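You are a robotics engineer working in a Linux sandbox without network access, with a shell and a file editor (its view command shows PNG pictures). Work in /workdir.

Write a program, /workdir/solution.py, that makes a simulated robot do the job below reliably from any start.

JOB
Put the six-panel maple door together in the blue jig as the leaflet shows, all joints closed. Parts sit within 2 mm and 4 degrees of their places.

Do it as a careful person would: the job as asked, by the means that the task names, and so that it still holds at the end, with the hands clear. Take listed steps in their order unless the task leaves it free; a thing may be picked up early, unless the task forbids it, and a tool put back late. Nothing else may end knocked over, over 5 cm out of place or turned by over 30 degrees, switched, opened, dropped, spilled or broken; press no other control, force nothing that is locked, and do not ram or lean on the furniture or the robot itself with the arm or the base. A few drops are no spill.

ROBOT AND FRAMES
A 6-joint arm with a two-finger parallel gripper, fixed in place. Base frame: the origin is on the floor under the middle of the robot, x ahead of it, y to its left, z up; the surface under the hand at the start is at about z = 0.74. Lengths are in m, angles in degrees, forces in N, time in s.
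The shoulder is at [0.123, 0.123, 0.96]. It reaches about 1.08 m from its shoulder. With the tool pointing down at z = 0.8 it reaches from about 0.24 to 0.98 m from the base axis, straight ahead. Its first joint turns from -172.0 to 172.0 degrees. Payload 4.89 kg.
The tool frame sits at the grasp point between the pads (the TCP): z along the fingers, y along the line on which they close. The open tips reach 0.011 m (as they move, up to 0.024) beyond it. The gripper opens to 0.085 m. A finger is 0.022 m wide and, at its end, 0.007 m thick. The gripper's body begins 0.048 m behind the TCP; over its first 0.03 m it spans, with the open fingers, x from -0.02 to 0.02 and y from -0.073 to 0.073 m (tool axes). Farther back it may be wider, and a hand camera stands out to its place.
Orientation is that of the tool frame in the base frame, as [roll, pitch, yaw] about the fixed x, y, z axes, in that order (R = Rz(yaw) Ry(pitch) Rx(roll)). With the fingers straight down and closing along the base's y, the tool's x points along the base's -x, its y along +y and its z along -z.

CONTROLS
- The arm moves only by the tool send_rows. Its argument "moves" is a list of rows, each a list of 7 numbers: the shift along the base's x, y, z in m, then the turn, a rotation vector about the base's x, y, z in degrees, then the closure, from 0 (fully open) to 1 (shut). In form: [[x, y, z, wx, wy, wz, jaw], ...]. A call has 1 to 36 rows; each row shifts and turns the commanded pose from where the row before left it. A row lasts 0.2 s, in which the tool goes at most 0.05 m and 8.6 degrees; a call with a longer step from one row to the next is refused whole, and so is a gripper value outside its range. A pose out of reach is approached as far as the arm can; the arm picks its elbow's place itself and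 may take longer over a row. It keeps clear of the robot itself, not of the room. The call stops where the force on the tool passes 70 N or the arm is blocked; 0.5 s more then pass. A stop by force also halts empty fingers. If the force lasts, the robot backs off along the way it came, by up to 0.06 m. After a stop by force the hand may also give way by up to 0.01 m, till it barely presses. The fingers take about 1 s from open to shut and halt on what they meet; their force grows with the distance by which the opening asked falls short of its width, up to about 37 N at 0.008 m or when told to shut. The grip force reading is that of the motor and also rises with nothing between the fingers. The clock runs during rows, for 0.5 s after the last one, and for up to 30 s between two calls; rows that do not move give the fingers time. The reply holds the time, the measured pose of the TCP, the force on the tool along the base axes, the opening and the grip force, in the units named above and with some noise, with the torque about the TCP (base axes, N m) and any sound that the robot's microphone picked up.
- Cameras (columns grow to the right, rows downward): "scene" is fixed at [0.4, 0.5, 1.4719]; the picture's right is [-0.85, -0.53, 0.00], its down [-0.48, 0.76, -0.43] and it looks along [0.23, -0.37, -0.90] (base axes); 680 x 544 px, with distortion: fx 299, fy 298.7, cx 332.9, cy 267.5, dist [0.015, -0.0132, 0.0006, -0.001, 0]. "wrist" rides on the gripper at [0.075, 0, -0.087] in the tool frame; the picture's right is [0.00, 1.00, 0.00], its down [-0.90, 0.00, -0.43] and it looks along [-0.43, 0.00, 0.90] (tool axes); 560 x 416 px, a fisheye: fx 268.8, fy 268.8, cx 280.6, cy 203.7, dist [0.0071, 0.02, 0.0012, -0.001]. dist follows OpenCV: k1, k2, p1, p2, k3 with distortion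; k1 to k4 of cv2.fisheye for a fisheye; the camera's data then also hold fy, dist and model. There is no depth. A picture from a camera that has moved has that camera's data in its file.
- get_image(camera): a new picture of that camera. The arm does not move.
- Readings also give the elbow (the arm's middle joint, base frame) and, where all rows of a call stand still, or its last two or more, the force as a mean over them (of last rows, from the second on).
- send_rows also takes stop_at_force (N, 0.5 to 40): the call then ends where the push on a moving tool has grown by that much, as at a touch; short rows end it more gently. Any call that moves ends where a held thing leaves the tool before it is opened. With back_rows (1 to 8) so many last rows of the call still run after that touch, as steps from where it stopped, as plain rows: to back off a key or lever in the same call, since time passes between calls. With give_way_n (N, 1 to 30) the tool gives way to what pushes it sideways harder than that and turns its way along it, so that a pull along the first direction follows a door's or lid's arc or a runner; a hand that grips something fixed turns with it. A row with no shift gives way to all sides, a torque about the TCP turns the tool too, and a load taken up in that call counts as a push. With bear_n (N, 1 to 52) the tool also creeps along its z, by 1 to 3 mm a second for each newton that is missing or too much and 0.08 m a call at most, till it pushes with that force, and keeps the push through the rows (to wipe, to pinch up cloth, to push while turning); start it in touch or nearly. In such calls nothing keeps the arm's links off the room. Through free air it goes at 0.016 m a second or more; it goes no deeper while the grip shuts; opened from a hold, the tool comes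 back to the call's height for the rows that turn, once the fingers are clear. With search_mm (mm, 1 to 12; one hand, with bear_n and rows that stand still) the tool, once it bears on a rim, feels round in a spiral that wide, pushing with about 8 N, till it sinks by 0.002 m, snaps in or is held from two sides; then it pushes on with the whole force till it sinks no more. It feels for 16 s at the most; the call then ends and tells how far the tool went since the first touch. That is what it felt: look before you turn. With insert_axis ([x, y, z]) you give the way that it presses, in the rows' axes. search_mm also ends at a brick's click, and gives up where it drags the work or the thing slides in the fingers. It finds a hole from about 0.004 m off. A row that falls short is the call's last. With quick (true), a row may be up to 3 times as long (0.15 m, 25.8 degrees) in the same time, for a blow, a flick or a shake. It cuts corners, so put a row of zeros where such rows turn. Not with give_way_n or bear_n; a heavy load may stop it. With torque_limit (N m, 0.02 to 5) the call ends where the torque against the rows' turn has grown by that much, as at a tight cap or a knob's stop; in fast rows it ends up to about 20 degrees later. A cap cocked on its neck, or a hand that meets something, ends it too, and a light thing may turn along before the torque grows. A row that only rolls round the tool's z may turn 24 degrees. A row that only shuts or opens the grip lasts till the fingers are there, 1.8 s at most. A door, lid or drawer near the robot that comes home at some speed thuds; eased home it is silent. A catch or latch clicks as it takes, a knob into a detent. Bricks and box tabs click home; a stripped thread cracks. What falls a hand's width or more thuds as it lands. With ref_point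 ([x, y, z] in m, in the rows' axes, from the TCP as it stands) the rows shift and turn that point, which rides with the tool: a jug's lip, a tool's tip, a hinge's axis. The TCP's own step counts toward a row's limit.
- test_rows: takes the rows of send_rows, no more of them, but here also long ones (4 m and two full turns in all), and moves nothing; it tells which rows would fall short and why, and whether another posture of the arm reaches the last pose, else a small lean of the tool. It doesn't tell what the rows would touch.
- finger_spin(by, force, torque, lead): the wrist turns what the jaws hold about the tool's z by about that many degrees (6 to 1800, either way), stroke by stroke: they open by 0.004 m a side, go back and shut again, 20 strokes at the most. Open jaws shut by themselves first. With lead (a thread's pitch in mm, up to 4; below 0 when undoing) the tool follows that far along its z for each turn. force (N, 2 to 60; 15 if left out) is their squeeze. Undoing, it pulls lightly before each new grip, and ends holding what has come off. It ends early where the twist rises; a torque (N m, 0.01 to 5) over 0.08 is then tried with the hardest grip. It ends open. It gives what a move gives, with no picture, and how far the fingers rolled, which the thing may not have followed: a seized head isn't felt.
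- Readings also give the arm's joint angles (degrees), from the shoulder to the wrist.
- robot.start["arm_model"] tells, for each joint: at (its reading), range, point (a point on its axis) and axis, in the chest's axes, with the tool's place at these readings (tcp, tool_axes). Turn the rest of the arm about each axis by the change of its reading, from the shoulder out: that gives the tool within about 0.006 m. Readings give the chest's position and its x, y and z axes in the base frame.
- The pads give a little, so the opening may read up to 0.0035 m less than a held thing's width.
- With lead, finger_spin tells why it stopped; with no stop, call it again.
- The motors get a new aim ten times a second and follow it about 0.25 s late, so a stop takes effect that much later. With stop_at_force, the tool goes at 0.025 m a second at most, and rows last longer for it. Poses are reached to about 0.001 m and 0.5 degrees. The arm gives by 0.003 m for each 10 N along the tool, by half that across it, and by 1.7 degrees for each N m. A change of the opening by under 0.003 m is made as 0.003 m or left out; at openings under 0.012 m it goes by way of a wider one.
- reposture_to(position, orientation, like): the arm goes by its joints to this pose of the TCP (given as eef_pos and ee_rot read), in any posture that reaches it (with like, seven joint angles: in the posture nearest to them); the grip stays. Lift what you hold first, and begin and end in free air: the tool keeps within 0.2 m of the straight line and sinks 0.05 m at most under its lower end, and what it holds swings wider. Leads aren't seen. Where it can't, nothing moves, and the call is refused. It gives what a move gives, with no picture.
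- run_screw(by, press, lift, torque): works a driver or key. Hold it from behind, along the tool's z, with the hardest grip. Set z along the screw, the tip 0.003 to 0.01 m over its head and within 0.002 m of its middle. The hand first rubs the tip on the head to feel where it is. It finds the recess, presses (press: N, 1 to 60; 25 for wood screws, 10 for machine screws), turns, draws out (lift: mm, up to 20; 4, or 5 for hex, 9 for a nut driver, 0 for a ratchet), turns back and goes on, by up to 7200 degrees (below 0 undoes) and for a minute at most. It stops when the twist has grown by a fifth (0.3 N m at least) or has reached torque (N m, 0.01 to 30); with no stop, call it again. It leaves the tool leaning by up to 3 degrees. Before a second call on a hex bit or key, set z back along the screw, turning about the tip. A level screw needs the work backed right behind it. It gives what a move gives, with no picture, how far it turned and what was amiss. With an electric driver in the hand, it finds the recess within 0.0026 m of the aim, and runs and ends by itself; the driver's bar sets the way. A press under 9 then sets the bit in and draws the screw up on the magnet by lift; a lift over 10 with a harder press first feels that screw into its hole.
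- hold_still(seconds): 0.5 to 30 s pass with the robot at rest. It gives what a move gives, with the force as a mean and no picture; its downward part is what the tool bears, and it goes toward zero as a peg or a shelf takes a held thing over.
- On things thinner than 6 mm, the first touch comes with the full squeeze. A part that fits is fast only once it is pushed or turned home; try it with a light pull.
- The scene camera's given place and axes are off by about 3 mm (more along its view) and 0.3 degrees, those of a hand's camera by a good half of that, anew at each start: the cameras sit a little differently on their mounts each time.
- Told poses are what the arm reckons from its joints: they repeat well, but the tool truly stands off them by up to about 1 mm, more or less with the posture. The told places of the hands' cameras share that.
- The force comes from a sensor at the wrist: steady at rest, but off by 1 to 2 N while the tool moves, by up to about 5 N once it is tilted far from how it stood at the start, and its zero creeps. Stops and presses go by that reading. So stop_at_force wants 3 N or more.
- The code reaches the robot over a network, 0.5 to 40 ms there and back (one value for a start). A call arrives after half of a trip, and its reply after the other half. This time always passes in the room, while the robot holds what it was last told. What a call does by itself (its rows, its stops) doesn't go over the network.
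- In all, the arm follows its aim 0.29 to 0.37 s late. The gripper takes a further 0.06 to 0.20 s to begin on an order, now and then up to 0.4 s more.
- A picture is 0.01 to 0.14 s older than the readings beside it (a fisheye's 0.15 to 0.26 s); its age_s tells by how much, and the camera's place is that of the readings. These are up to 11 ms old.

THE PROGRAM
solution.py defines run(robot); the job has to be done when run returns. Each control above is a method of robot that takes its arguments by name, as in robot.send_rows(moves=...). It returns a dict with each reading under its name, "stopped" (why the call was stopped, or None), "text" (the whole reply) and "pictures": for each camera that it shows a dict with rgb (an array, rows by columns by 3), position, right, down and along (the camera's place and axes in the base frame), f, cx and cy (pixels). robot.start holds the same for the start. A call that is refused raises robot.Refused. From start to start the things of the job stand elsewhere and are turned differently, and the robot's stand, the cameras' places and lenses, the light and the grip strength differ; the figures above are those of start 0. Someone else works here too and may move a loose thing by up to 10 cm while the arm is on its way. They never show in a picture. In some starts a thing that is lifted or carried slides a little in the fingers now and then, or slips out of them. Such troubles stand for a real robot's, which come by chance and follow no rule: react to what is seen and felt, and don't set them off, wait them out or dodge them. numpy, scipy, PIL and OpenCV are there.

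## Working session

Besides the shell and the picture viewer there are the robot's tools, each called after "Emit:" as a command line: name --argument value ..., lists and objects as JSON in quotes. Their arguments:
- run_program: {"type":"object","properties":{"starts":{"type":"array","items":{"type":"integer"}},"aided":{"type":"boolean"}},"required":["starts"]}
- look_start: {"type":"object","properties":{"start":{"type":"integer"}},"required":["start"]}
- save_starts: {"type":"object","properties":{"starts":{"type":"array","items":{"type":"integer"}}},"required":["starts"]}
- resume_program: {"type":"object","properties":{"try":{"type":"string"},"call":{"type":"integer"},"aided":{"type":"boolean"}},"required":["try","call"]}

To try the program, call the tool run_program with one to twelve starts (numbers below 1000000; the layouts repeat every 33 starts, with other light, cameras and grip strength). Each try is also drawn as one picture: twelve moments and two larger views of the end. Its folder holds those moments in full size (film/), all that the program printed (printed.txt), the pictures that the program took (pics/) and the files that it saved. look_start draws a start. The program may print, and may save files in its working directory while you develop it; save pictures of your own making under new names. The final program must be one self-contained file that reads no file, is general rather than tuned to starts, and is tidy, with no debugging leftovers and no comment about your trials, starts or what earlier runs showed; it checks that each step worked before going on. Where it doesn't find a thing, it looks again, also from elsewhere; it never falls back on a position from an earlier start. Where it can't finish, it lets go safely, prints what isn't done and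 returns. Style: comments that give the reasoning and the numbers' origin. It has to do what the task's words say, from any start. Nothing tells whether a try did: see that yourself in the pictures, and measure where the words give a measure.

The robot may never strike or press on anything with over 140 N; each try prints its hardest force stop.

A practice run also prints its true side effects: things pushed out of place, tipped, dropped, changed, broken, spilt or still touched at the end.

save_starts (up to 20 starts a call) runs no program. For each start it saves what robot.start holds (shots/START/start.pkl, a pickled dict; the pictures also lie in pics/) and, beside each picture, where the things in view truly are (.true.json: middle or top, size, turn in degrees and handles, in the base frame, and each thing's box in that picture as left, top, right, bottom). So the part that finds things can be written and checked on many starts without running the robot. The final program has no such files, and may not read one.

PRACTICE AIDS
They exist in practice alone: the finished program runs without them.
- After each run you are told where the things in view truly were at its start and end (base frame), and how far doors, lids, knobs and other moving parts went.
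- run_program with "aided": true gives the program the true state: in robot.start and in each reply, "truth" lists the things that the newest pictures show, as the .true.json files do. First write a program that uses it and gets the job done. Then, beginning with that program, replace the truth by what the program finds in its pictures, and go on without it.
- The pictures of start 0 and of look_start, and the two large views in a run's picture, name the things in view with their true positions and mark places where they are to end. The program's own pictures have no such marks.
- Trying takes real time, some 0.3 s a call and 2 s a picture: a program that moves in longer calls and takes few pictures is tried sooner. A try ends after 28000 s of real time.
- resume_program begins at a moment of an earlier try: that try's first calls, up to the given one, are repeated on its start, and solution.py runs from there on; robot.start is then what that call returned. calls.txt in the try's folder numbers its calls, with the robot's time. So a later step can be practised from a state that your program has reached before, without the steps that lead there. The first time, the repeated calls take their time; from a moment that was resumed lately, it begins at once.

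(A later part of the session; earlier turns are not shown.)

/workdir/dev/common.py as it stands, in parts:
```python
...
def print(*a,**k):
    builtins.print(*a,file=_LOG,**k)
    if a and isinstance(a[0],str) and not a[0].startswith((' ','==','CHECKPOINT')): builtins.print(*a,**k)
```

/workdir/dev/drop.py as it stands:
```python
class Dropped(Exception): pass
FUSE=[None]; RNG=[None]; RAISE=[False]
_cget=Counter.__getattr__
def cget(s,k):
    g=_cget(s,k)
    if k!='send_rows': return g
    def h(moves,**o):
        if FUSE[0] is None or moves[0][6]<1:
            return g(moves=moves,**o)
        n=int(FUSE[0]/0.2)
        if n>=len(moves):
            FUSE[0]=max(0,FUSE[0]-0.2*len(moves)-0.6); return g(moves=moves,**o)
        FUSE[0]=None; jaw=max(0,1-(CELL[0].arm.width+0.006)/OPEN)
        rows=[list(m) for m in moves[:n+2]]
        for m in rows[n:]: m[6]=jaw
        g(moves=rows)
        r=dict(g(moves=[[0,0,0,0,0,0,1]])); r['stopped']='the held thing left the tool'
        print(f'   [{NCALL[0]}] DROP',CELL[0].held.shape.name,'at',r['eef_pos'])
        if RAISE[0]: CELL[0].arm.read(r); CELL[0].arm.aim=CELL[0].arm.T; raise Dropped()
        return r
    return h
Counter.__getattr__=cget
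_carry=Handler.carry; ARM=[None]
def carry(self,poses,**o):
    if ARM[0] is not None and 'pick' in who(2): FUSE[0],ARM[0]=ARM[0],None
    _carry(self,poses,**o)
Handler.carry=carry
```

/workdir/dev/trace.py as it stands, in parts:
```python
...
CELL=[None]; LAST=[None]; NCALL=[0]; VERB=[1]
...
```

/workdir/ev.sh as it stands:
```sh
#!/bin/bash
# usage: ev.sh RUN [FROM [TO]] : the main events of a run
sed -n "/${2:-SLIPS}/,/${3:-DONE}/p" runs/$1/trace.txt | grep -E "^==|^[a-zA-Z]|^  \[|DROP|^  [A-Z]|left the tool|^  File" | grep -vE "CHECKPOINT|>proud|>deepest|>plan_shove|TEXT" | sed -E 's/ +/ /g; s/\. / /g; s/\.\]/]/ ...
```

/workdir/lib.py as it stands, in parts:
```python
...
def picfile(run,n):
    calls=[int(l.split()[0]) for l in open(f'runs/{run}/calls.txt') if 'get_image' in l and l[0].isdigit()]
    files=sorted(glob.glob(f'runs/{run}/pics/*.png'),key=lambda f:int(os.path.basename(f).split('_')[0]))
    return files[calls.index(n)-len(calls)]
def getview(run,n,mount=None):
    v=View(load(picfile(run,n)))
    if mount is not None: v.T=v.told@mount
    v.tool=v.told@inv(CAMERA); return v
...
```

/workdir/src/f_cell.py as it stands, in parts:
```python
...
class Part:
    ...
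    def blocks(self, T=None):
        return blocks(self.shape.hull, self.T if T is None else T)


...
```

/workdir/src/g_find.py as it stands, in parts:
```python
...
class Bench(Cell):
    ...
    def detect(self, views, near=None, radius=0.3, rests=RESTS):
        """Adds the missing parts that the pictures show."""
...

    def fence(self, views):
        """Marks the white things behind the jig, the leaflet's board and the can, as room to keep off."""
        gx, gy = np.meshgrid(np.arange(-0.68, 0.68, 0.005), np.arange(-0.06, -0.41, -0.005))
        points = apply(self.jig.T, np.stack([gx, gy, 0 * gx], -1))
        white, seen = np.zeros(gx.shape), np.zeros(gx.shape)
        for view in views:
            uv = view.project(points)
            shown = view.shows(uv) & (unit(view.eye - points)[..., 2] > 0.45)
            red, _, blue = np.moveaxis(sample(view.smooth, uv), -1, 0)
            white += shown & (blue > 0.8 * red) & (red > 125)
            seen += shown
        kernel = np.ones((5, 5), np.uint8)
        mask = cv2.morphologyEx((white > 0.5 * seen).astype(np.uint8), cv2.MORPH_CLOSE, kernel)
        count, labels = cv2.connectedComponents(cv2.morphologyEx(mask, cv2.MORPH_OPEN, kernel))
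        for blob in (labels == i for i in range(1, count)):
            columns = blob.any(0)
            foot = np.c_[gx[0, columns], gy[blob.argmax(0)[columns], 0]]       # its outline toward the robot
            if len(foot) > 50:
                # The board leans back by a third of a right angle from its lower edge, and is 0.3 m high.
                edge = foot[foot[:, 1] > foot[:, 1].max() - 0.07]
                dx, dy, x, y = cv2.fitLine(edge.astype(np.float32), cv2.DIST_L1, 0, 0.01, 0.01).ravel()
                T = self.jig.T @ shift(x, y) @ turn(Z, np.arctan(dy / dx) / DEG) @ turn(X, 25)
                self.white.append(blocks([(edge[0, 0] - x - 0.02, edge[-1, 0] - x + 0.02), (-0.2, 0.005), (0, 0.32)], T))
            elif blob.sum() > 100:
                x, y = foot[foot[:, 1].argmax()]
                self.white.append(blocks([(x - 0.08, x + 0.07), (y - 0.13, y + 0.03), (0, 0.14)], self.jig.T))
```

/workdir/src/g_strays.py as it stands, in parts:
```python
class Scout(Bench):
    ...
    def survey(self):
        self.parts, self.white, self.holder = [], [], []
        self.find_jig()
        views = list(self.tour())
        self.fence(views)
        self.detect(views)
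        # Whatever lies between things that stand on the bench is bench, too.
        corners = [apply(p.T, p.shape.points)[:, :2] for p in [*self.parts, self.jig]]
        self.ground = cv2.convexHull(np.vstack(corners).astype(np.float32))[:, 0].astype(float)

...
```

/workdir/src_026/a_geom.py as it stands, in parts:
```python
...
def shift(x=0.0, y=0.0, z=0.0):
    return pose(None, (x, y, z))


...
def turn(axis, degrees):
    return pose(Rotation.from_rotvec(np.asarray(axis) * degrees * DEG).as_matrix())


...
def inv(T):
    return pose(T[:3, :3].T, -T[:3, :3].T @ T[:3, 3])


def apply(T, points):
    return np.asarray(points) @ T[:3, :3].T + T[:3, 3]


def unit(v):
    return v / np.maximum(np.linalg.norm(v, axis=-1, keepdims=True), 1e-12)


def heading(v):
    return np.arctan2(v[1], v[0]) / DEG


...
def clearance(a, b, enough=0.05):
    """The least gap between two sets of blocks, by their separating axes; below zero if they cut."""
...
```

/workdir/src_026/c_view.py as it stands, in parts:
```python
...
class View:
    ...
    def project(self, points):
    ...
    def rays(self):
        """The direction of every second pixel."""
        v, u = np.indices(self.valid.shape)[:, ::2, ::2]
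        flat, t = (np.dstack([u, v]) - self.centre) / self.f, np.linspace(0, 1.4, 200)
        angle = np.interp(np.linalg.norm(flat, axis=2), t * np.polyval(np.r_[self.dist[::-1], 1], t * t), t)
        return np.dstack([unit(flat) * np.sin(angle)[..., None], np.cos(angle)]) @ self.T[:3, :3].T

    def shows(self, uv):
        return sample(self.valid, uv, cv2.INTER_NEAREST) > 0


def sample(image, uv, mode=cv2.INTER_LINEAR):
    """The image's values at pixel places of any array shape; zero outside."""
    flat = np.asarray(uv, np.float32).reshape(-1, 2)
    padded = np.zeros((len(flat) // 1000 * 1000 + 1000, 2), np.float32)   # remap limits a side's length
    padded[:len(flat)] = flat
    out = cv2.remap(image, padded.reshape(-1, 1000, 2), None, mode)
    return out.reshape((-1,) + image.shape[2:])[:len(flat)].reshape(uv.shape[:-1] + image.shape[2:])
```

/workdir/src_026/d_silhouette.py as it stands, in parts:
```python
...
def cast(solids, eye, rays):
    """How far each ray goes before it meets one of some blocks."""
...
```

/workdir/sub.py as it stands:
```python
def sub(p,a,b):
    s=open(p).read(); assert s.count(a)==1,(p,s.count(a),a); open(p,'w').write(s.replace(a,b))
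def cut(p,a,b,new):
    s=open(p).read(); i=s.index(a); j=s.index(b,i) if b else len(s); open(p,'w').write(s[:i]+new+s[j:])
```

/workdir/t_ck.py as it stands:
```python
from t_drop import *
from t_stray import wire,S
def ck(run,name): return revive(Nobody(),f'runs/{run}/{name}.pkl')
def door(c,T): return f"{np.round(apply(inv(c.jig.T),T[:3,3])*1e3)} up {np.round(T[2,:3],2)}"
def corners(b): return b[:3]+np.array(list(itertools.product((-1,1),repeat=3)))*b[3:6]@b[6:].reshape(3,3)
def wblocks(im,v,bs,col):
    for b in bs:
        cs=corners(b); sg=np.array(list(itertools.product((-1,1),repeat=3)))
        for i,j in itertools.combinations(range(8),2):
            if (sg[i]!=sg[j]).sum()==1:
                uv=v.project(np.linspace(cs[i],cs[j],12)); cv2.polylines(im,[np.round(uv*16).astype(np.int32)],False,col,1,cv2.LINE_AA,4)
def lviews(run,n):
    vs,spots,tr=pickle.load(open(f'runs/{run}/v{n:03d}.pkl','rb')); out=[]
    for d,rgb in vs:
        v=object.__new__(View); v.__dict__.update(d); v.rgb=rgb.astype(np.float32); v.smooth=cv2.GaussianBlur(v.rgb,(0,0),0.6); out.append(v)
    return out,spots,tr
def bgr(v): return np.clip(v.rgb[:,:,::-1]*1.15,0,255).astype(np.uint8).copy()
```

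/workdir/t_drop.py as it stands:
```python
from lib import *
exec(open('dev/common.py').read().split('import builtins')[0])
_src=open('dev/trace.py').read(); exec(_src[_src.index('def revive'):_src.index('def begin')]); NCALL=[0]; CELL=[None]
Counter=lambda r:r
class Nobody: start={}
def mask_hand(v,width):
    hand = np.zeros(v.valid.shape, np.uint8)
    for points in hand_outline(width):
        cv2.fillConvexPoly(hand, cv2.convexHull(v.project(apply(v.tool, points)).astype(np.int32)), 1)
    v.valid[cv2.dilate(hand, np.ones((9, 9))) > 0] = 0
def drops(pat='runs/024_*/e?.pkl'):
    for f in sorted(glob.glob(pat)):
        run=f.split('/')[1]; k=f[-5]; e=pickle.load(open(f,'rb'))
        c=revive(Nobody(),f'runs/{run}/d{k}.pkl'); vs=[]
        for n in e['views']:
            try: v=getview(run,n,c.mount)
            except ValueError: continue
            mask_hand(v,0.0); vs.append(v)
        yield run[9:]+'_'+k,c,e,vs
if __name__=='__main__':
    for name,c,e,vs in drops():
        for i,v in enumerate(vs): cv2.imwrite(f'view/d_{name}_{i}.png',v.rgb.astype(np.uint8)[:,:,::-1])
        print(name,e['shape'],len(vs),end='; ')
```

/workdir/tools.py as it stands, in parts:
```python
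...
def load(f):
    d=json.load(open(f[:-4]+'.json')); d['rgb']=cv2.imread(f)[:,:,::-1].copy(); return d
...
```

View /workdir/view/a.png

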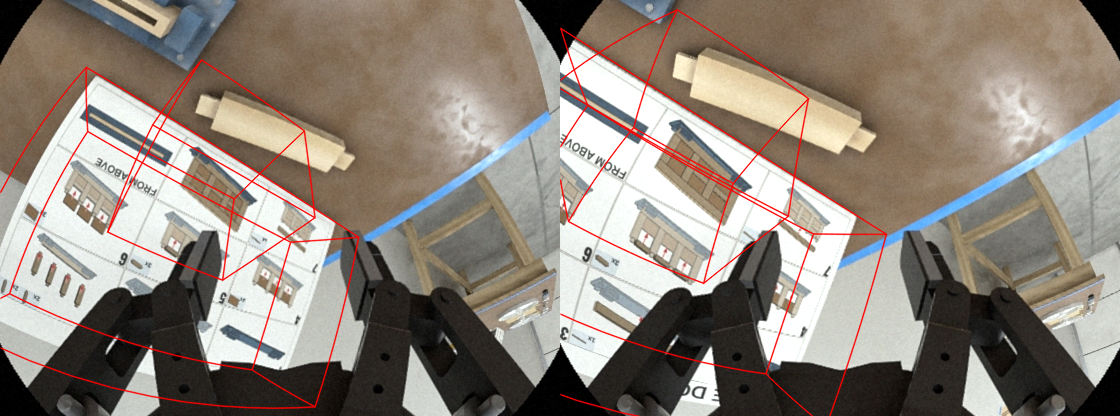

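```bash
cd /workdir && cat > t_fence.py <<'EOF'
from t_ck import *
def surveys():
    for f in sorted(glob.glob('runs/02[1-9]_*/c0.pkl')+glob.glob('runs/03?_*/c0.pkl')):
        run=f.split('/')[1]; n,_=pickle.load(open(f,'rb')); c=ck(run,'c0')
        calls=[int(l.split()[0]) for l in open(f'runs/{run}/calls.txt') if 'get_image' in l and l[0].isdigit()]
        vs=[]
        for k in [k for k in calls if k<=n]:
            if 'scene' in picfile(run,k): continue
            v=getview(run,k,c.mount); mask_hand(v,0.0853); vs.append(v)
        yield run,c,vs[-6:]
if __name__=='__main__':
  tiles=[]
  for run,c,vs in surveys():
    w=getattr(c,'white',None) or [k for k in c.keep_off if k[0,5]>0.06 and k[0,3]>0.05]
    # colours: bench median, rail top, board
    cols=[]
    for p in c.parts:
        if p.shape.kind=='rail':
            for v in vs:
                uv=v.project(p.T[:3,3]+[0,0,0.0095])[None]
                if v.shows(uv)[0]: cols.append(sample(v.smooth,uv)[0])
    r=np.array(cols); bench=np.median(vs[3].smooth[vs[3].valid>0],0)
    print(run,[np.round(k[0,:2]*1e3).astype(int).tolist() for k in w if k[0,3]<0.08],len(w),'jig',np.round(c.jig.T[:2,3]*1e3),'rail b/r',np.round((r[:,2]/r[:,0]).max(),2),'bench b/r',np.round(bench[2]/bench[0],2))
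EOF
python3 t_fence.py
```

```text
021_start1 [[1126, -440]] 2 jig [790. 150.] rail b/r 0.84 bench b/r 0.76
021_start2 [[1135, -355]] 2 jig [789. 250.] rail b/r 0.81 bench b/r 0.64
021_start3 [[1126, -341]] 2 jig [790. 249.] rail b/r 0.79 bench b/r 0.71
021_start4 [[1035, -419]] 2 jig [690. 151.] rail b/r 0.72 bench b/r 0.67
021_start5 [[1125, -334]] 2 jig [790. 251.] rail b/r 0.87 bench b/r 0.76
021_start6 [[1035, -475]] 2 jig [690. 100.] rail b/r 0.75 bench b/r 0.73
022_start1 [[1125, -445]] 2 jig [790. 150.] rail b/r 0.84 bench b/r 0.76
022_start10 [[1070, -340]] 2 jig [740. 250.] rail b/r 0.79 bench b/r 0.72
022_start11 [[1125, -390]] 2 jig [790. 200.] rail b/r 0.73 bench b/r 0.72
022_start12 [[1085, -409]] 2 jig [740. 201.] rail b/r 0.82 bench b/r 0.69
022_start14 [[1124, -440]] 2 jig [789. 150.] rail b/r 0.76 bench b/r 0.71
022_start15 [[1084, -410]] 2 jig [739. 200.] rail b/r 0.78 bench b/r 0.68
022_start16 [[1135, -454]] 2 jig [790. 151.] rail b/r 0.74 bench b/r 0.67
022_start4 [[1040, -459]] 2 jig [690. 151.] rail b/r 0.73 bench b/r 0.67
022_start5 [[1125, -334]] 2 jig [790. 251.] rail b/r 0.8 bench b/r 0.73
022_start7 [[1090, -405]] 2 jig [740. 200.] rail b/r 0.7 bench b/r 0.75
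023_start0 [[1070, -435]] 2 jig [739. 150.] rail b/r 0.76 bench b/r 0.71
023_start10 [[881, 490], [941, 685], [1075, -345]] 3 jig [740. 250.] rail b/r 0.79 bench b/r 0.73
023_start11 [[1125, -390]] 2 jig [790. 200.] rail b/r 0.73 bench b/r 0.72
023_start12 [[1085, -409]] 2 jig [740. 201.] rail b/r 0.82 bench b/r 0.7
023_start14 [[1125, -440]] 2 jig [789. 150.] rail b/r 0.76 bench b/r 0.7
023_start15 [[1084, -410]] 2 jig [739. 200.] rail b/r 0.75 bench b/r 0.68
023_start16 [[1125, -434]] 2 jig [790. 151.] rail b/r 0.74 bench b/r 0.67
023_start2 [[1125, -335]] 2 jig [789. 250.] rail b/r 0.79 bench b/r 0.66
023_start3 [[1126, -340]] 2 jig [790. 249.] rail b/r 0.79 bench b/r 0.71
023_start5 [[1130, -344]] 2 jig [790. 251.] rail b/r 0.8 bench b/r 0.73
023_start6 [[1035, -470]] 2 jig [690. 100.] rail b/r 0.75 bench b/r 0.73
023_start7 [[1090, -405]] 2 jig [740. 200.] rail b/r 0.69 bench b/r 0.75
024_start33 [[1070, -440]] 2 jig [740. 150.] rail b/r 0.83 bench b/r 0.77
024_start35 [[1126, -335]] 2 jig [791. 250.] rail b/r 0.82 bench b/r 0.7
024_start36 [[1130, -345]] 2 jig [791. 250.] rail b/r 0.75 bench b/r 0.7
024_start38 [[1125, -341]] 2 jig [790. 250.] rail b/r 0.78 bench b/r 0.77
024_start39 [[1040, -506]] 2 jig [690.  99.] rail b/r 0.77 bench b/r 0.7
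024_start40 [[1084, -390]] 2 jig [739. 200.] rail b/r 0.72 bench b/r 0.79
024_start43 [[1075, -346]] 2 jig [740. 250.] rail b/r 0.76 bench b/r 0.67
024_start44 [[1140, -365]] 2 jig [790. 200.] rail b/r 0.75 bench b/r 0.67
024_start45 [[1084, -371]] 2 jig [740. 199.] rail b/r 0.73 bench b/r 0.66
024_start47 [[1125, -440]] 2 jig [790. 150.] rail b/r 0.74 bench b/r 0.71
024_start48 [[1085, -411]] 2 jig [740. 199.] rail b/r 0.74 bench b/r 0.68
024_start49 [] 1 jig [789. 150.] rail b/r 0.66 bench b/r 0.61
025_start66 [[1079, -455]] 2 jig [740. 150.] rail b/r 0.84 bench b/r 0.69
025_start67 [[1140, -459]] 2 jig [790. 151.] rail b/r 0.75 bench b/r 0.66
025_start68 [[1149, -360]] 2 jig [790. 250.] rail b/r 0.7 bench b/r 0.6
025_start69 [[900, 606], [1124, -344]] 3 jig [790. 251.] rail b/r 0.84 bench b/r 0.79
025_start70 [[1036, -454]] 2 jig [690. 151.] rail b/r 0.76 bench b/r 0.66
025_start71 [[1124, -340]] 2 jig [790. 250.] rail b/r 0.78 bench b/r 0.78
025_start72 [[1035, -510]] 2 jig [690. 100.] rail b/r 0.84 bench b/r 0.69
025_start73 [[1069, -385]] 2 jig [739. 200.] rail b/r 0.79 bench b/r 0.73
025_start76 [[885, 489], [945, 689], [1089, -341]] 3 jig [739. 249.] rail b/r 0.72 bench b/r 0.65
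025_start77 [[1125, -390]] 2 jig [790. 200.] rail b/r 0.78 bench b/r 0.73
025_start78 [[1070, -385]] 2 jig [740. 200.] rail b/r 0.79 bench b/r 0.71
025_start80 [[1124, -441]] 2 jig [790. 150.] rail b/r 0.86 bench b/r 0.76
```

View /workdir/start0/pics/000_scene.png

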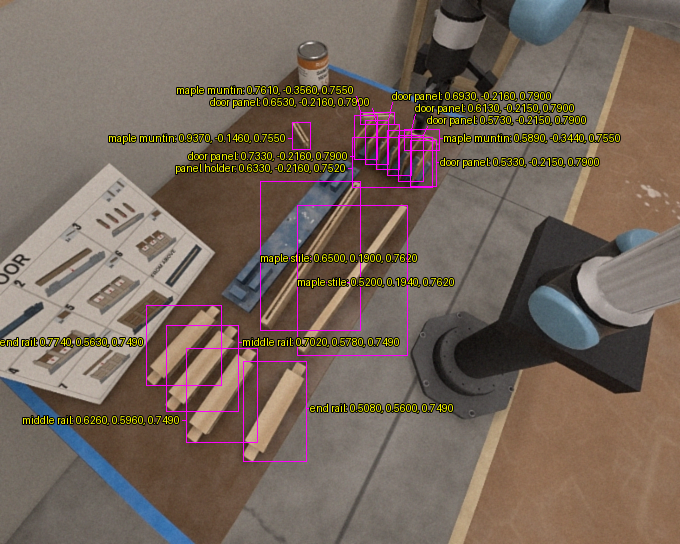

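```bash
cd /workdir && cat > t_fence2.py <<'EOF'
from t_fence import *
data=[]
for run,c,vs in surveys():
    gx, gy = np.meshgrid(np.arange(-0.68, 0.68, 0.005), np.arange(0.15, -0.41, -0.005))
    points = apply(c.jig.T, np.stack([gx, gy, 0 * gx], -1))
    L=[]
    for v in vs:
        uv=v.project(points); shown=v.shows(uv)&(unit(v.eye-points)[...,2]>0.45)
        L.append(np.where(shown[...,None],sample(v.smooth,uv),np.nan).astype(np.float16))
    data.append((run,np.array(L)))
pickle.dump(data,open('view/fence.pkl','wb'))
EOF
python3 t_fence2.py; python3 - <<'EOF'
import pickle,numpy as np,cv2,warnings
warnings.simplefilter('ignore')
data=pickle.load(open('/workdir/view/fence.pkl','rb')); tiles=[]
for run,L in data:
    if run not in ('021_start5','023_start10','024_start49','025_start69','025_start76','025_start80','024_start40','025_start68'): continue
    L=L.astype(np.float32); lg=np.log(L+2); f=np.stack([lg[...,1],lg[...,2]-lg[...,0]],-1)
    f-=np.nanmedian(f[:,:50].reshape(-1,2),0)
    rgb=np.nan_to_num(np.nanmedian(L,0))[...,::-1]
    m=np.nanmedian(f,0)
    t=np.hstack([rgb,*[cv2.applyColorMap(np.clip(np.nan_to_num(x),0,255).astype(np.uint8),cv2.COLORMAP_JET) for x in (m[...,0]*200,m[...,1]*400)]]).astype(np.uint8).copy()
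    cv2.putText(t,run,(3,12),0,0.4,(255,255,255)); tiles.append(t)
cv2.imwrite('/workdir/view/a.png',np.hstack([np.vstack(tiles[:4]),np.vstack(tiles[4:])]))
EOF
```

```text
(no output)
```

View /workdir/view/a.png

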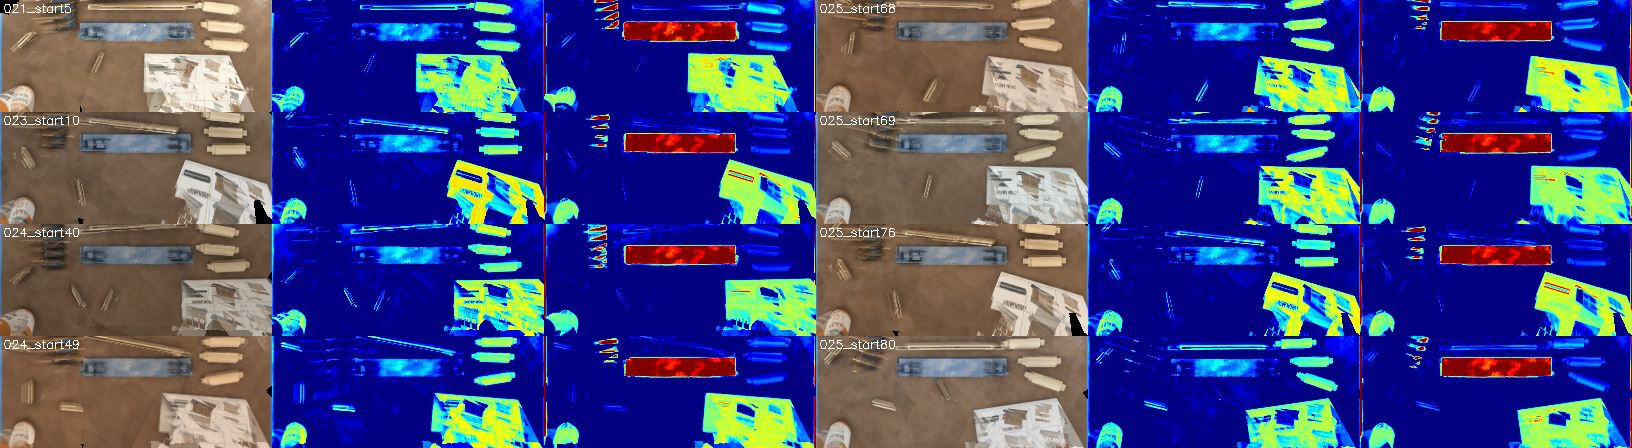

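```bash
cd /workdir && python3 - <<'EOF'
from sub import *
cut('src/g_find.py','    def fence(self, views):',None,'''    def fence(self, views):
        """Marks the white things behind the jig, the leaflet's board and the can, as room to keep off."""
        grid = np.dstack(np.meshgrid(np.arange(-0.67, 0.67, 0.005), np.arange(-0.41, 0.15, 0.005), 0.0))
        points, blues = apply(self.jig.T, grid), []
        for view in views:
            uv = view.project(points)
            blue = np.log(sample(view.smooth, uv) + 2) @ [-1, 0, 1]
            blues.append(np.ma.masked_where(~view.shows(uv) | (unit(view.eye - points)[..., 2] < 0.45), blue))
        blue = np.ma.median(np.ma.stack(blues), 0)
        # In the logarithm of blue over red, maple is 0.1 above the bench, white 0.35 and the blue things 0.7.
        white = np.abs((blue - np.ma.median(blue)).filled(0) - 0.4) < 0.18
        mask = cv2.morphologyEx((white & (grid[..., 1] < -0.06)).astype(np.uint8), cv2.MORPH_OPEN, np.ones((3, 3)))
        count, labels = cv2.connectedComponents(cv2.morphologyEx(mask, cv2.MORPH_CLOSE, np.ones((7, 7))))
        for blob in (grid[labels == i, :2] for i in range(1, count)):
            if len(blob) > 1000:
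                # The board stands on the longest edge that faces the robot. It leans back, and is 0.3 m high.
                corners = cv2.approxPolyDP(cv2.convexHull(blob.astype(np.float32)), 0.008, True)[:, 0]
                a, b = max(zip(np.roll(corners, -1, 0), corners), key=lambda ends: (ends[1] - ends[0])[0])
                T = self.jig.T @ shift(*a) @ turn(Z, heading(b - a)) @ turn(X, 25)
                self.white.append(blocks([(-0.025, np.linalg.norm(b - a) + 0.025), (-0.2, 0.008), (0, 0.32)], T))
            elif len(blob) > 100:
                x, y = blob[blob[:, 1].argmax()]
                self.white.append(blocks([(x - 0.08, x + 0.07), (y - 0.13, y + 0.03), (0, 0.14)], self.jig.T))
''')
EOF
cat > t_fence3.py <<'EOF'
from t_fence import *
tiles=[]
for run,c,vs in surveys():
    c.white=[]; c.fence(vs); D=inv(c.jig.T); s=[]
    for k in c.white:
        cs=apply(D,corners(k[0]))
        s.append(('board',np.round(cs[[2,6],:2]*1e3).astype(int).tolist()) if k[0,3]>0.08 else ('can',np.round(apply(D,k[0,:3])[:2]*1e3).astype(int).tolist()))
    print(run,s,'gap',round(1e3*clearance(np.vstack(c.white),np.vstack([p.blocks() for p in c.parts]),0.2)))
    if run in ('023_start10','025_start69','025_start76','024_start49','025_start80','025_start68'):
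        im=bgr(vs[5]); wblocks(im,vs[5],np.vstack(c.white),(0,0,255)); tiles.append(im)
cv2.imwrite('view/a.png',np.vstack([np.hstack(tiles[:3]),np.hstack(tiles[3:])]))
EOF
python3 t_fence3.py
```

```text
021_start1 [('can', [-570, -340]), ('board', [[47, -93], [506, -188]])] gap 72
021_start2 [('can', [-570, -340]), ('board', [[151, -120], [616, -181]]), ('can', [375, -115])] gap -19
021_start3 [('can', [-570, -340]), ('board', [[150, -112], [620, -123]])] gap 27
021_start4 [('can', [-575, -345]), ('board', [[56, -81], [516, -120]])] gap 41
021_start5 [('board', [[15, -112], [485, -118]]), ('can', [-570, -335])] gap 32
021_start6 [('can', [-645, -340]), ('board', [[41, -101], [506, -140]])] gap 73
022_start1 [('can', [-570, -340]), ('board', [[47, -93], [506, -188]])] gap 72
022_start10 [('can', [-570, -340]), ('board', [[243, -76], [691, -210]])] gap 65
022_start11 [('can', [-570, -340]), ('board', [[25, -115], [489, -81]])] gap 23
022_start12 [('can', [-570, -340]), ('board', [[41, -154], [496, -221]]), ('can', [385, -130])] gap -20
022_start14 [('can', [-570, -335]), ('board', [[84, -216], [544, -149]])] gap 38
022_start15 [('can', [-570, -340]), ('board', [[138, -91], [581, -231]])] gap 104
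022_start16 [('can', [-570, -345]), ('board', [[106, -126], [565, -160]])] gap 56
022_start4 [('can', [-590, -345]), ('board', [[56, -80], [521, -125]])] gap 43
022_start5 [('can', [-570, -340]), ('board', [[20, -112], [480, -118]])] gap 32
022_start7 [('can', [-580, -340]), ('board', [[205, -123], [690, -117]])] gap 45
023_start0 [('can', [-570, -340]), ('board', [[174, -140], [639, -95]])] gap 50
023_start10 [('can', [-570, -340]), ('board', [[243, -76], [691, -210]])] gap 65
023_start11 [('can', [-570, -340]), ('board', [[25, -115], [489, -81]])] gap 23
023_start12 [('can', [-570, -340]), ('board', [[46, -154], [491, -222]]), ('can', [390, -130])] gap -19
023_start14 [('can', [-570, -340]), ('board', [[84, -216], [544, -149]])] gap 37
023_start15 [('can', [-570, -340]), ('board', [[169, -95], [581, -231]])] gap 102
023_start16 [('can', [-570, -340]), ('board', [[106, -126], [576, -165]])] gap 59
023_start2 [('can', [-565, -340]), ('board', [[151, -120], [616, -181]])] gap 74
023_start3 [('can', [-570, -340]), ('board', [[150, -112], [620, -123]])] gap 27
023_start5 [('can', [-570, -345]), ('board', [[15, -112], [485, -118]])] gap 32
023_start6 [('can', [-570, -335]), ('board', [[41, -106], [505, -140]])] gap 72
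023_start7 [('can', [-570, -340]), ('board', [[205, -123], [690, -117]])] gap 45
024_start33 [('can', [-570, -340]), ('board', [[169, -140], [639, -95]])] gap 50
024_start35 [('can', [-565, -340]), ('board', [[151, -120], [616, -181]])] gap 75
024_start36 [('can', [-570, -340]), ('board', [[150, -112], [620, -123]])] gap 27
024_start38 [('can', [-570, -340]), ('board', [[15, -107], [485, -118]])] gap 32
024_start39 [('can', [-570, -330]), ('board', [[41, -106], [505, -140]])] gap 72
024_start40 [('can', [-570, -335]), ('board', [[205, -123], [690, -117]])] gap 45
024_start43 [('can', [-570, -340]), ('board', [[243, -76], [691, -210]])] gap 64
024_start44 [('board', [[30, -115], [489, -81]]), ('can', [-570, -335])] gap 24
024_start45 [('can', [-575, -345]), ('board', [[41, -154], [496, -221]])] gap 109
024_start47 [('can', [-570, -340]), ('board', [[79, -216], [544, -149]])] gap 36
024_start48 [('can', [-570, -340]), ('board', [[138, -91], [581, -231]])] gap 104
024_start49 [('can', [-570, -335]), ('board', [[106, -126], [570, -160]])] gap 57
025_start66 [('can', [-575, -345]), ('board', [[174, -140], [639, -95]])] gap 50
025_start67 [('can', [-570, -335]), ('board', [[77, -92], [506, -188]])] gap 66
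025_start68 [('can', [-570, -335]), ('board', [[151, -120], [616, -181]])] gap 75
025_start69 [('can', [-570, -345]), ('board', [[150, -112], [620, -123]])] gap 28
025_start70 [('can', [-570, -340]), ('board', [[56, -80], [521, -125]])] gap 43
025_start71 [('can', [-570, -345]), ('board', [[15, -112], [485, -118]])] gap 32
025_start72 [('can', [-570, -340]), ('board', [[41, -106], [505, -140]])] gap 73
025_start73 [('can', [-570, -340]), ('board', [[205, -123], [690, -117]])] gap 44
025_start76 [('can', [-570, -340]), ('board', [[258, -81], [691, -210]])] gap 65
025_start77 [('can', [-570, -345]), ('board', [[25, -115], [489, -81]])] gap 23
025_start78 [('can', [-590, -345]), ('board', [[41, -154], [496, -221]])] gap 109
025_start80 [('can', [-570, -335]), ('board', [[84, -216], [544, -149]])] gap 37
```

View /workdir/view/a.png

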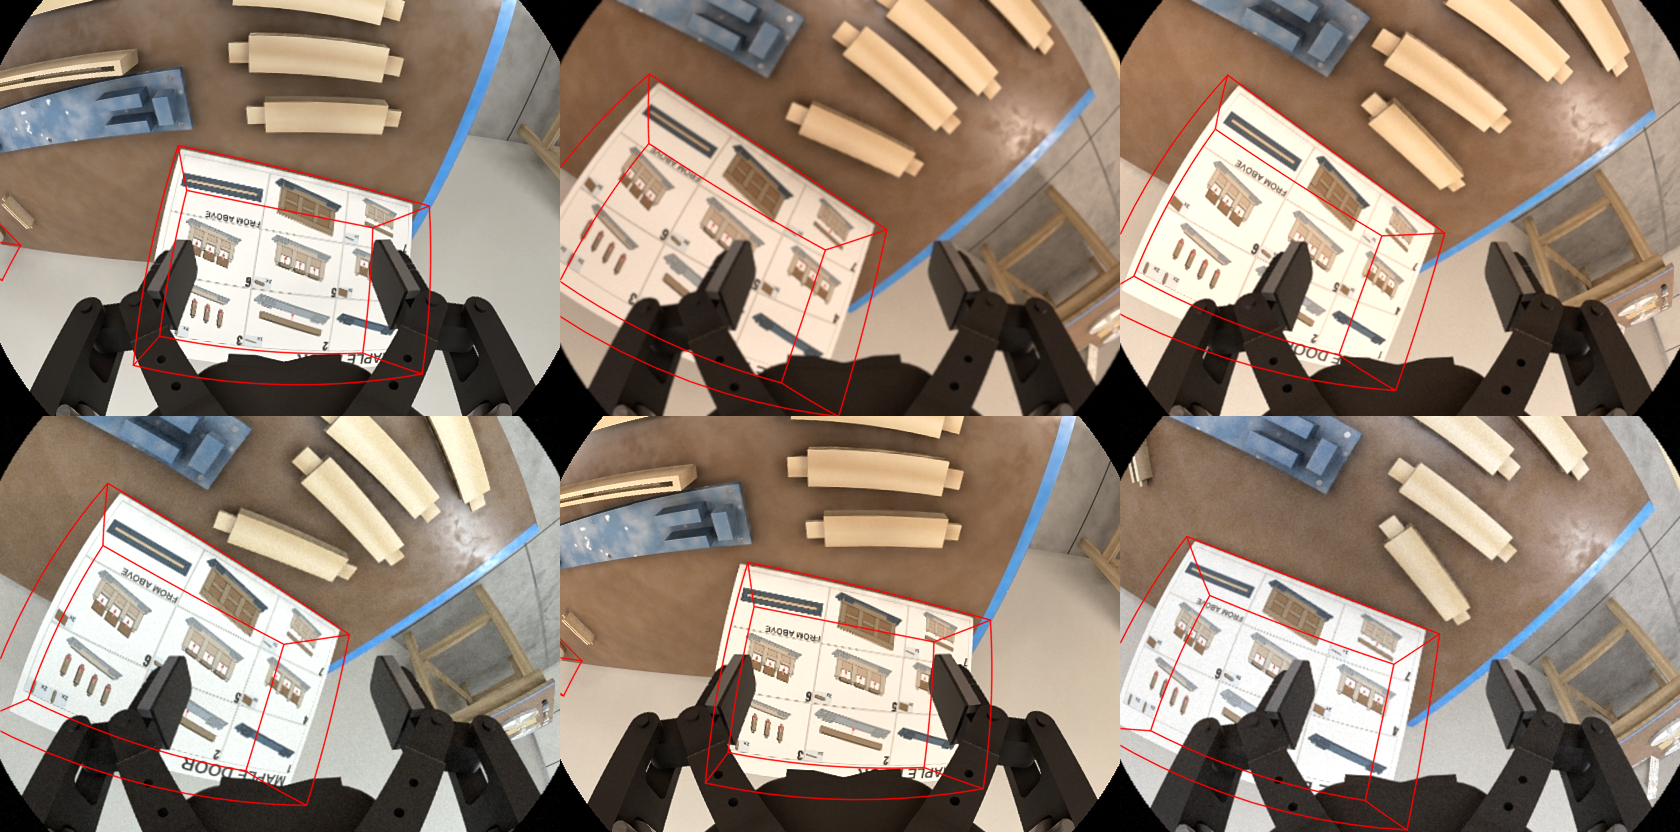

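```bash
cd /workdir && python3 - <<'EOF'
from sub import *
sub('src/g_find.py','''            uv = view.project(points)
            blue = np.log(sample(view.smooth, uv) + 2) @ [-1, 0, 1]
            blues.append(np.ma.masked_where(~view.shows(uv) | (unit(view.eye - points)[..., 2] < 0.45), blue))
''','''            uv, rays = view.project(points), unit(points - view.eye)
            bare = np.isinf(cast([p.blocks() for p in self.parts], view.eye, rays))       # wood in a glare is white, too
            blue = np.log(sample(view.smooth, uv) + 2) @ [-1, 0, 1]
            blues.append(np.ma.masked_where(~(view.shows(uv) & bare & (rays[..., 2] < -0.45)), blue))
''')
sub('src/g_strays.py','''        self.fence(views)
        self.detect(views)
''','''        self.detect(views)
        self.fence(views)
''')
sub('dev/drop.py',"        if FUSE[0] is None or moves[0][6]<1:","        if CELL[0].held is None: FUSE[0]=None\n        if FUSE[0] is None or moves[0][6]<1:")
EOF
python3 t_fence3.py | awk '{print $1, $NF, gsub(/can/,"")}' | tr '\n' ';'; echo; for s in 67 68 70 71; do echo "#### $s"; ./ev.sh 025_start$s | grep -vE "<proud \[ ?-?[01]\.?[0-9]? +-?[01]\.?[0-9]? ?\]|<deepest (0|7).0|cost [0-3]\.. open (37|63|2.|1.) " ; done
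```

```text
021_start1 72 1;021_start2 74 1;021_start3 27 1;021_start4 41 1;021_start5 32 1;021_start6 73 1;022_start1 72 1;022_start10 65 1;022_start11 23 1;022_start12 110 1;022_start14 38 1;022_start15 104 1;022_start16 56 1;022_start4 43 1;022_start5 31 1;022_start7 45 1;023_start0 50 1;023_start10 65 1;023_start11 23 1;023_start12 110 1;023_start14 37 1;023_start15 102 1;023_start16 59 1;023_start2 74 1;023_start3 27 1;023_start5 32 1;023_start6 72 1;023_start7 45 1;024_start33 50 1;024_start35 75 1;024_start36 27 1;024_start38 32 1;024_start39 72 1;024_start40 45 1;024_start43 64 1;024_start44 24 1;024_start45 109 1;024_start47 36 1;024_start48 101 1;024_start49 57 1;025_start66 50 1;025_start67 66 1;025_start68 75 1;025_start69 28 1;025_start70 43 1;025_start71 32 1;025_start72 73 1;025_start73 44 1;025_start76 65 1;025_start77 23 1;025_start78 108 1;025_start80 37 1;
#### 67
 SLIPS {3: 1.74522865675673, 5: 3.7180307048070347, 9: 1.6357251161611095}
== 1 right end rail
== 2 middle rail
 [88] >pick middle rail [415 45 9] up [0 1 0] cost 0.9 open 59 tool z [0.71 0 -0.71] y [0 -1 0]
== 3 middle rail
 [129] DROP middle rail at [0.6752, 0.5727, 0.8264]
the part has slipped out of the fingers
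 [130] >forget middle rail [443 114 70] up [-0 1 -0]
 [142] LOCATE ['rail'] 5 views at [449 100 -0] -> rail [445 107 9] up [-0 1 -0] level err [-0.2 0.6 0.1] tilt 90 31s
== 4 left end rail
the part has slipped out of the fingers
 [184] >forget end rail [291 66 182] up [0.32 -0.46 0.83]
 [196] LOCATE ['rail'] 5 views at [312 43 -0] -> rail [312 47 9] up [0 1 -0] level err [-0.7 0.7 0.1] tilt 90 23s
 [198] >pick end rail [312 47 9] up [-0 -1 -0] cost 5.1 open 52 tool z [-0.28 0.19 -0.94] y [0.57 0.82 -0 ]
the part has slipped out of the fingers
 [207] >forget end rail [313 48 69] up [-0 -1 0]
 [221] LOCATE ['rail'] 5 views at [317 48 -0] -> rail [316 51 9] up [-0 1 -0] level err [0.1 0.8 0.1] tilt 90 22s
 [223] >pick end rail [316 51 9] up [0 -1 -0] cost 4.8 open 55 tool z [-0.25 0.24 -0.94] y [0.7 0.72 -0 ]
== 5 lower panel
 [274] DROP panel at [0.7045, -0.0861, 1.0631]
the part has slipped out of the fingers
 [275] >forget panel [-236 85 283] up [-0 0 1]
 [289] LOCATE ['panel'] 5 views at [-231 46 4] -> panel [-231 63 42] up [0 0 1] level err [0.5 0.1 -0.7] tilt 0 18s
 [303] <deepest 15.0 0s
== 6 lower panel
 [337] <deepest 29.0 0s
== 7 lower panel
 [370] <deepest 27.0 0s
== 8 muntin
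 [402] <deepest 16.0 0s
== 9 muntin
 [445] DROP muntin at [0.9673, 0.0066, 0.8402]
the part has slipped out of the fingers
 [446] >forget muntin [-132 -183 79] up [-0 0 1]
 [455] LOCATE ['muntin'] 4 views at [-128 -194 0] -> muntin [-129 -182 15] up [-0 -0 1] level err [0.4 0.5 -0.4] tilt 0 14s
== 10 muntin
 [518] <deepest 6.0 0s
== 11 upper panel
== 12 upper panel
== 13 upper panel
== 14 top stile
DONE
#### 68
 SLIPS {3: 2.812469640709919, 11: 1.0629471455700916, 14: 3.1767645988740343}
== 1 right end rail
 [55] >move_over muntin [-109 -283 15] up [0 0 1]
 [63] >set_down [-200 125 15] up [0 0 1]
 [69] <move_over True 4s
== 2 middle rail
== 3 middle rail
 [142] DROP middle rail at [0.6594, 0.6072, 0.8384]
the part has slipped out of the fingers
 [143] >forget middle rail [376 133 81] up [-0.14 0.99 -0.07]
 [157] LOCATE ['rail'] 5 views at [389 126 -0] -> rail [386 132 9] up [0 -1 -0] level err [0.5 -0.2 0.6] tilt 90 34s
== 4 left end rail
 [186] >move_over end rail [451 234 9] up [0 -1 0]
 [194] >set_down [275 200 9] up [0 -1 -0]
 [200] <move_over True 1s
== 5 lower panel
 [240] <deepest 29.0 0s
== 6 lower panel
 [271] <deepest 27.0 0s
== 7 lower panel
 [303] <deepest 41.0 0s
== 8 muntin
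 [334] <deepest 6.0 0s
== 9 muntin
 [379] <deepest 6.0 0s
== 10 muntin
 [457] <deepest 6.0 0s
== 11 upper panel
 [494] DROP panel at [0.6439, -0.1304, 0.8899]
the part has slipped out of the fingers
 [495] >forget panel [-381 146 110] up [0 0 1]
 [508] LOCATE ['panel'] 5 views at [-386 129 -0] -> panel [-384 148 49] up [-0 -0.05 1 ] err [-0.4 -0.6 -0.8] tilt 3 18s
== 12 upper panel
== 13 upper panel
== 14 top stile
 [633] DROP stile at [0.6185, 0.2344, 0.9097]
the part has slipped out of the fingers
 [634] >forget stile [-16 171 149] up [-0 0.01 -1 ]
 [649] LOCATE ['stile'] 5 views at [-13 197 -0] -> stile [-18 205 22] up [0 0 -1] level 34s
DONE
#### 70
 SLIPS {1: 6.390982329925941, 7: 2.281217304861801, 9: 2.668676834306008}
== 1 right end rail
 [70] DROP end rail at [0.6785, -0.0094, 1.0253]
the part has slipped out of the fingers
 [71] >forget end rail [-157 -3 265] up [0.19 -0.05 -0.98]
 [83] LOCATE ['rail'] 5 views at [-105 -95 0] -> rail [-127 -130 12] up [0 -1 0.03] err [0.3 0.7 -0.3] tilt 92 28s
== 2 middle rail
== 3 middle rail
== 4 left end rail
== 5 lower panel
 [215] <deepest 29.0 0s
== 6 lower panel
 [247] <deepest 27.0 0s
== 7 lower panel
 [277] DROP panel at [0.6077, -0.2291, 0.8928]
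the part has slipped out of the fingers
 [278] >forget panel [-380 83 112] up [-0 0 1]
 [291] LOCATE ['panel'] 5 views at [-382 63 0] -> panel [-382 84 49] up [-0 -0 1] err [0.8 1 -0.7] tilt 0 18s
 [302] <deepest 13.0 0s
== 8 muntin
the part has slipped out of the fingers
 [346] >forget muntin [-303 -182 75] up [0 0 1]
 [358] LOCATE ['muntin'] 5 views at [-312 -201 0] -> muntin [-313 -195 10] up [0 1 -0] level err [0.2 1.2 0.7] tilt 90 17s
 [358] >pick muntin [-313 -195 10] up [0 1 -0] cost 10.1 open 48 tool z [0.25 -0.24 -0.94] y [0.69 0.72 -0 ]
 [370] <deepest 66.0 0s
== 9 muntin
 [411] DROP muntin at [0.718, -0.4253, 0.882]
the part has slipped out of the fingers
 [412] >forget muntin [-576 -28 128] up [-0 -0.01 1 ]
 [424] LOCATE ['muntin'] 5 views at [-581 -37 0] -> muntin [-583 -30 15] up [-0 0 1] level err [0.5 1.4 0.2] tilt 0 16s
the part has slipped out of the fingers
 [434] >forget muntin [-30 128 329] up [0.01 -0 1 ]
 [448] LOCATE ['muntin'] 5 views at [-44 119 0] -> muntin [-45 126 15] up [-0 0 -1] level err [0 1.3 0.2] tilt 0 15s
 [460] <deepest 6.0 0s
== 10 muntin
 [504] <deepest 6.0 0s
== 11 upper panel
== 12 upper panel
== 13 upper panel
== 14 top stile
DONE
#### 71
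 SLIPS {1: 2.0728286364083544, 13: 6.841509330112701, 9: 0.643504022101837}
== 1 right end rail
 [68] DROP end rail at [0.8457, 0.6268, 0.8241]
the part has slipped out of the fingers
 [69] >forget end rail [437 -60 69] up [0.01 -1 0 ]
 [74] LOCATE ['rail'] 2 views at [432 -53 0] -> rail [434 -50 10] up [0 1 0] level err [-0 -0.1 -0.1] tilt 90 12s
 [76] >pick end rail [434 -50 10] up [0 1 0] cost 0.4 open 59 tool z [0.68 -0.2 -0.71] y [-0.28 -0.96 0 ]
== 2 middle rail
== 3 middle rail
== 4 left end rail
 [171] >move_over end rail [434 206 10] up [0 -1 0]
 [179] >set_down [275 175 10] up [0 -1 -0]
 [185] <move_over True 2s
== 5 lower panel
 [225] <deepest 27.0 0s
== 6 lower panel
 [255] <deepest 27.0 0s
== 7 lower panel
 [288] <deepest 25.0 0s
== 8 muntin
 [319] <deepest 6.0 0s
== 9 muntin
 [358] DROP muntin at [0.8295, -0.2898, 0.8093]
the part has slipped out of the fingers
 [359] >forget muntin [-540 -40 55] up [-0 0 1]
 [372] LOCATE ['muntin'] 5 views at [-539 -45 -0] -> muntin [-539 -37 15] up [0 -0 1] level err [-0.2 0.6 -0.6] tilt 0 16s
 [383] <deepest 8.0 0s
== 10 muntin
 [431] <deepest 8.0 0s
== 11 upper panel
== 12 upper panel
== 13 upper panel
 [547] DROP panel at [0.7649, 0.3921, 1.1387]
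the part has slipped out of the fingers
 [548] >forget panel [146 25 357] up [-0.01 0 1 ]
 [561] LOCATE ['panel'] 5 views at [-264 21 16] -> panel [-252 25 58] up [0.11 -0.33 0.94] err [-0.3 -0.3 -0.5] tilt 21 18s
== 14 top stile
DONE
```

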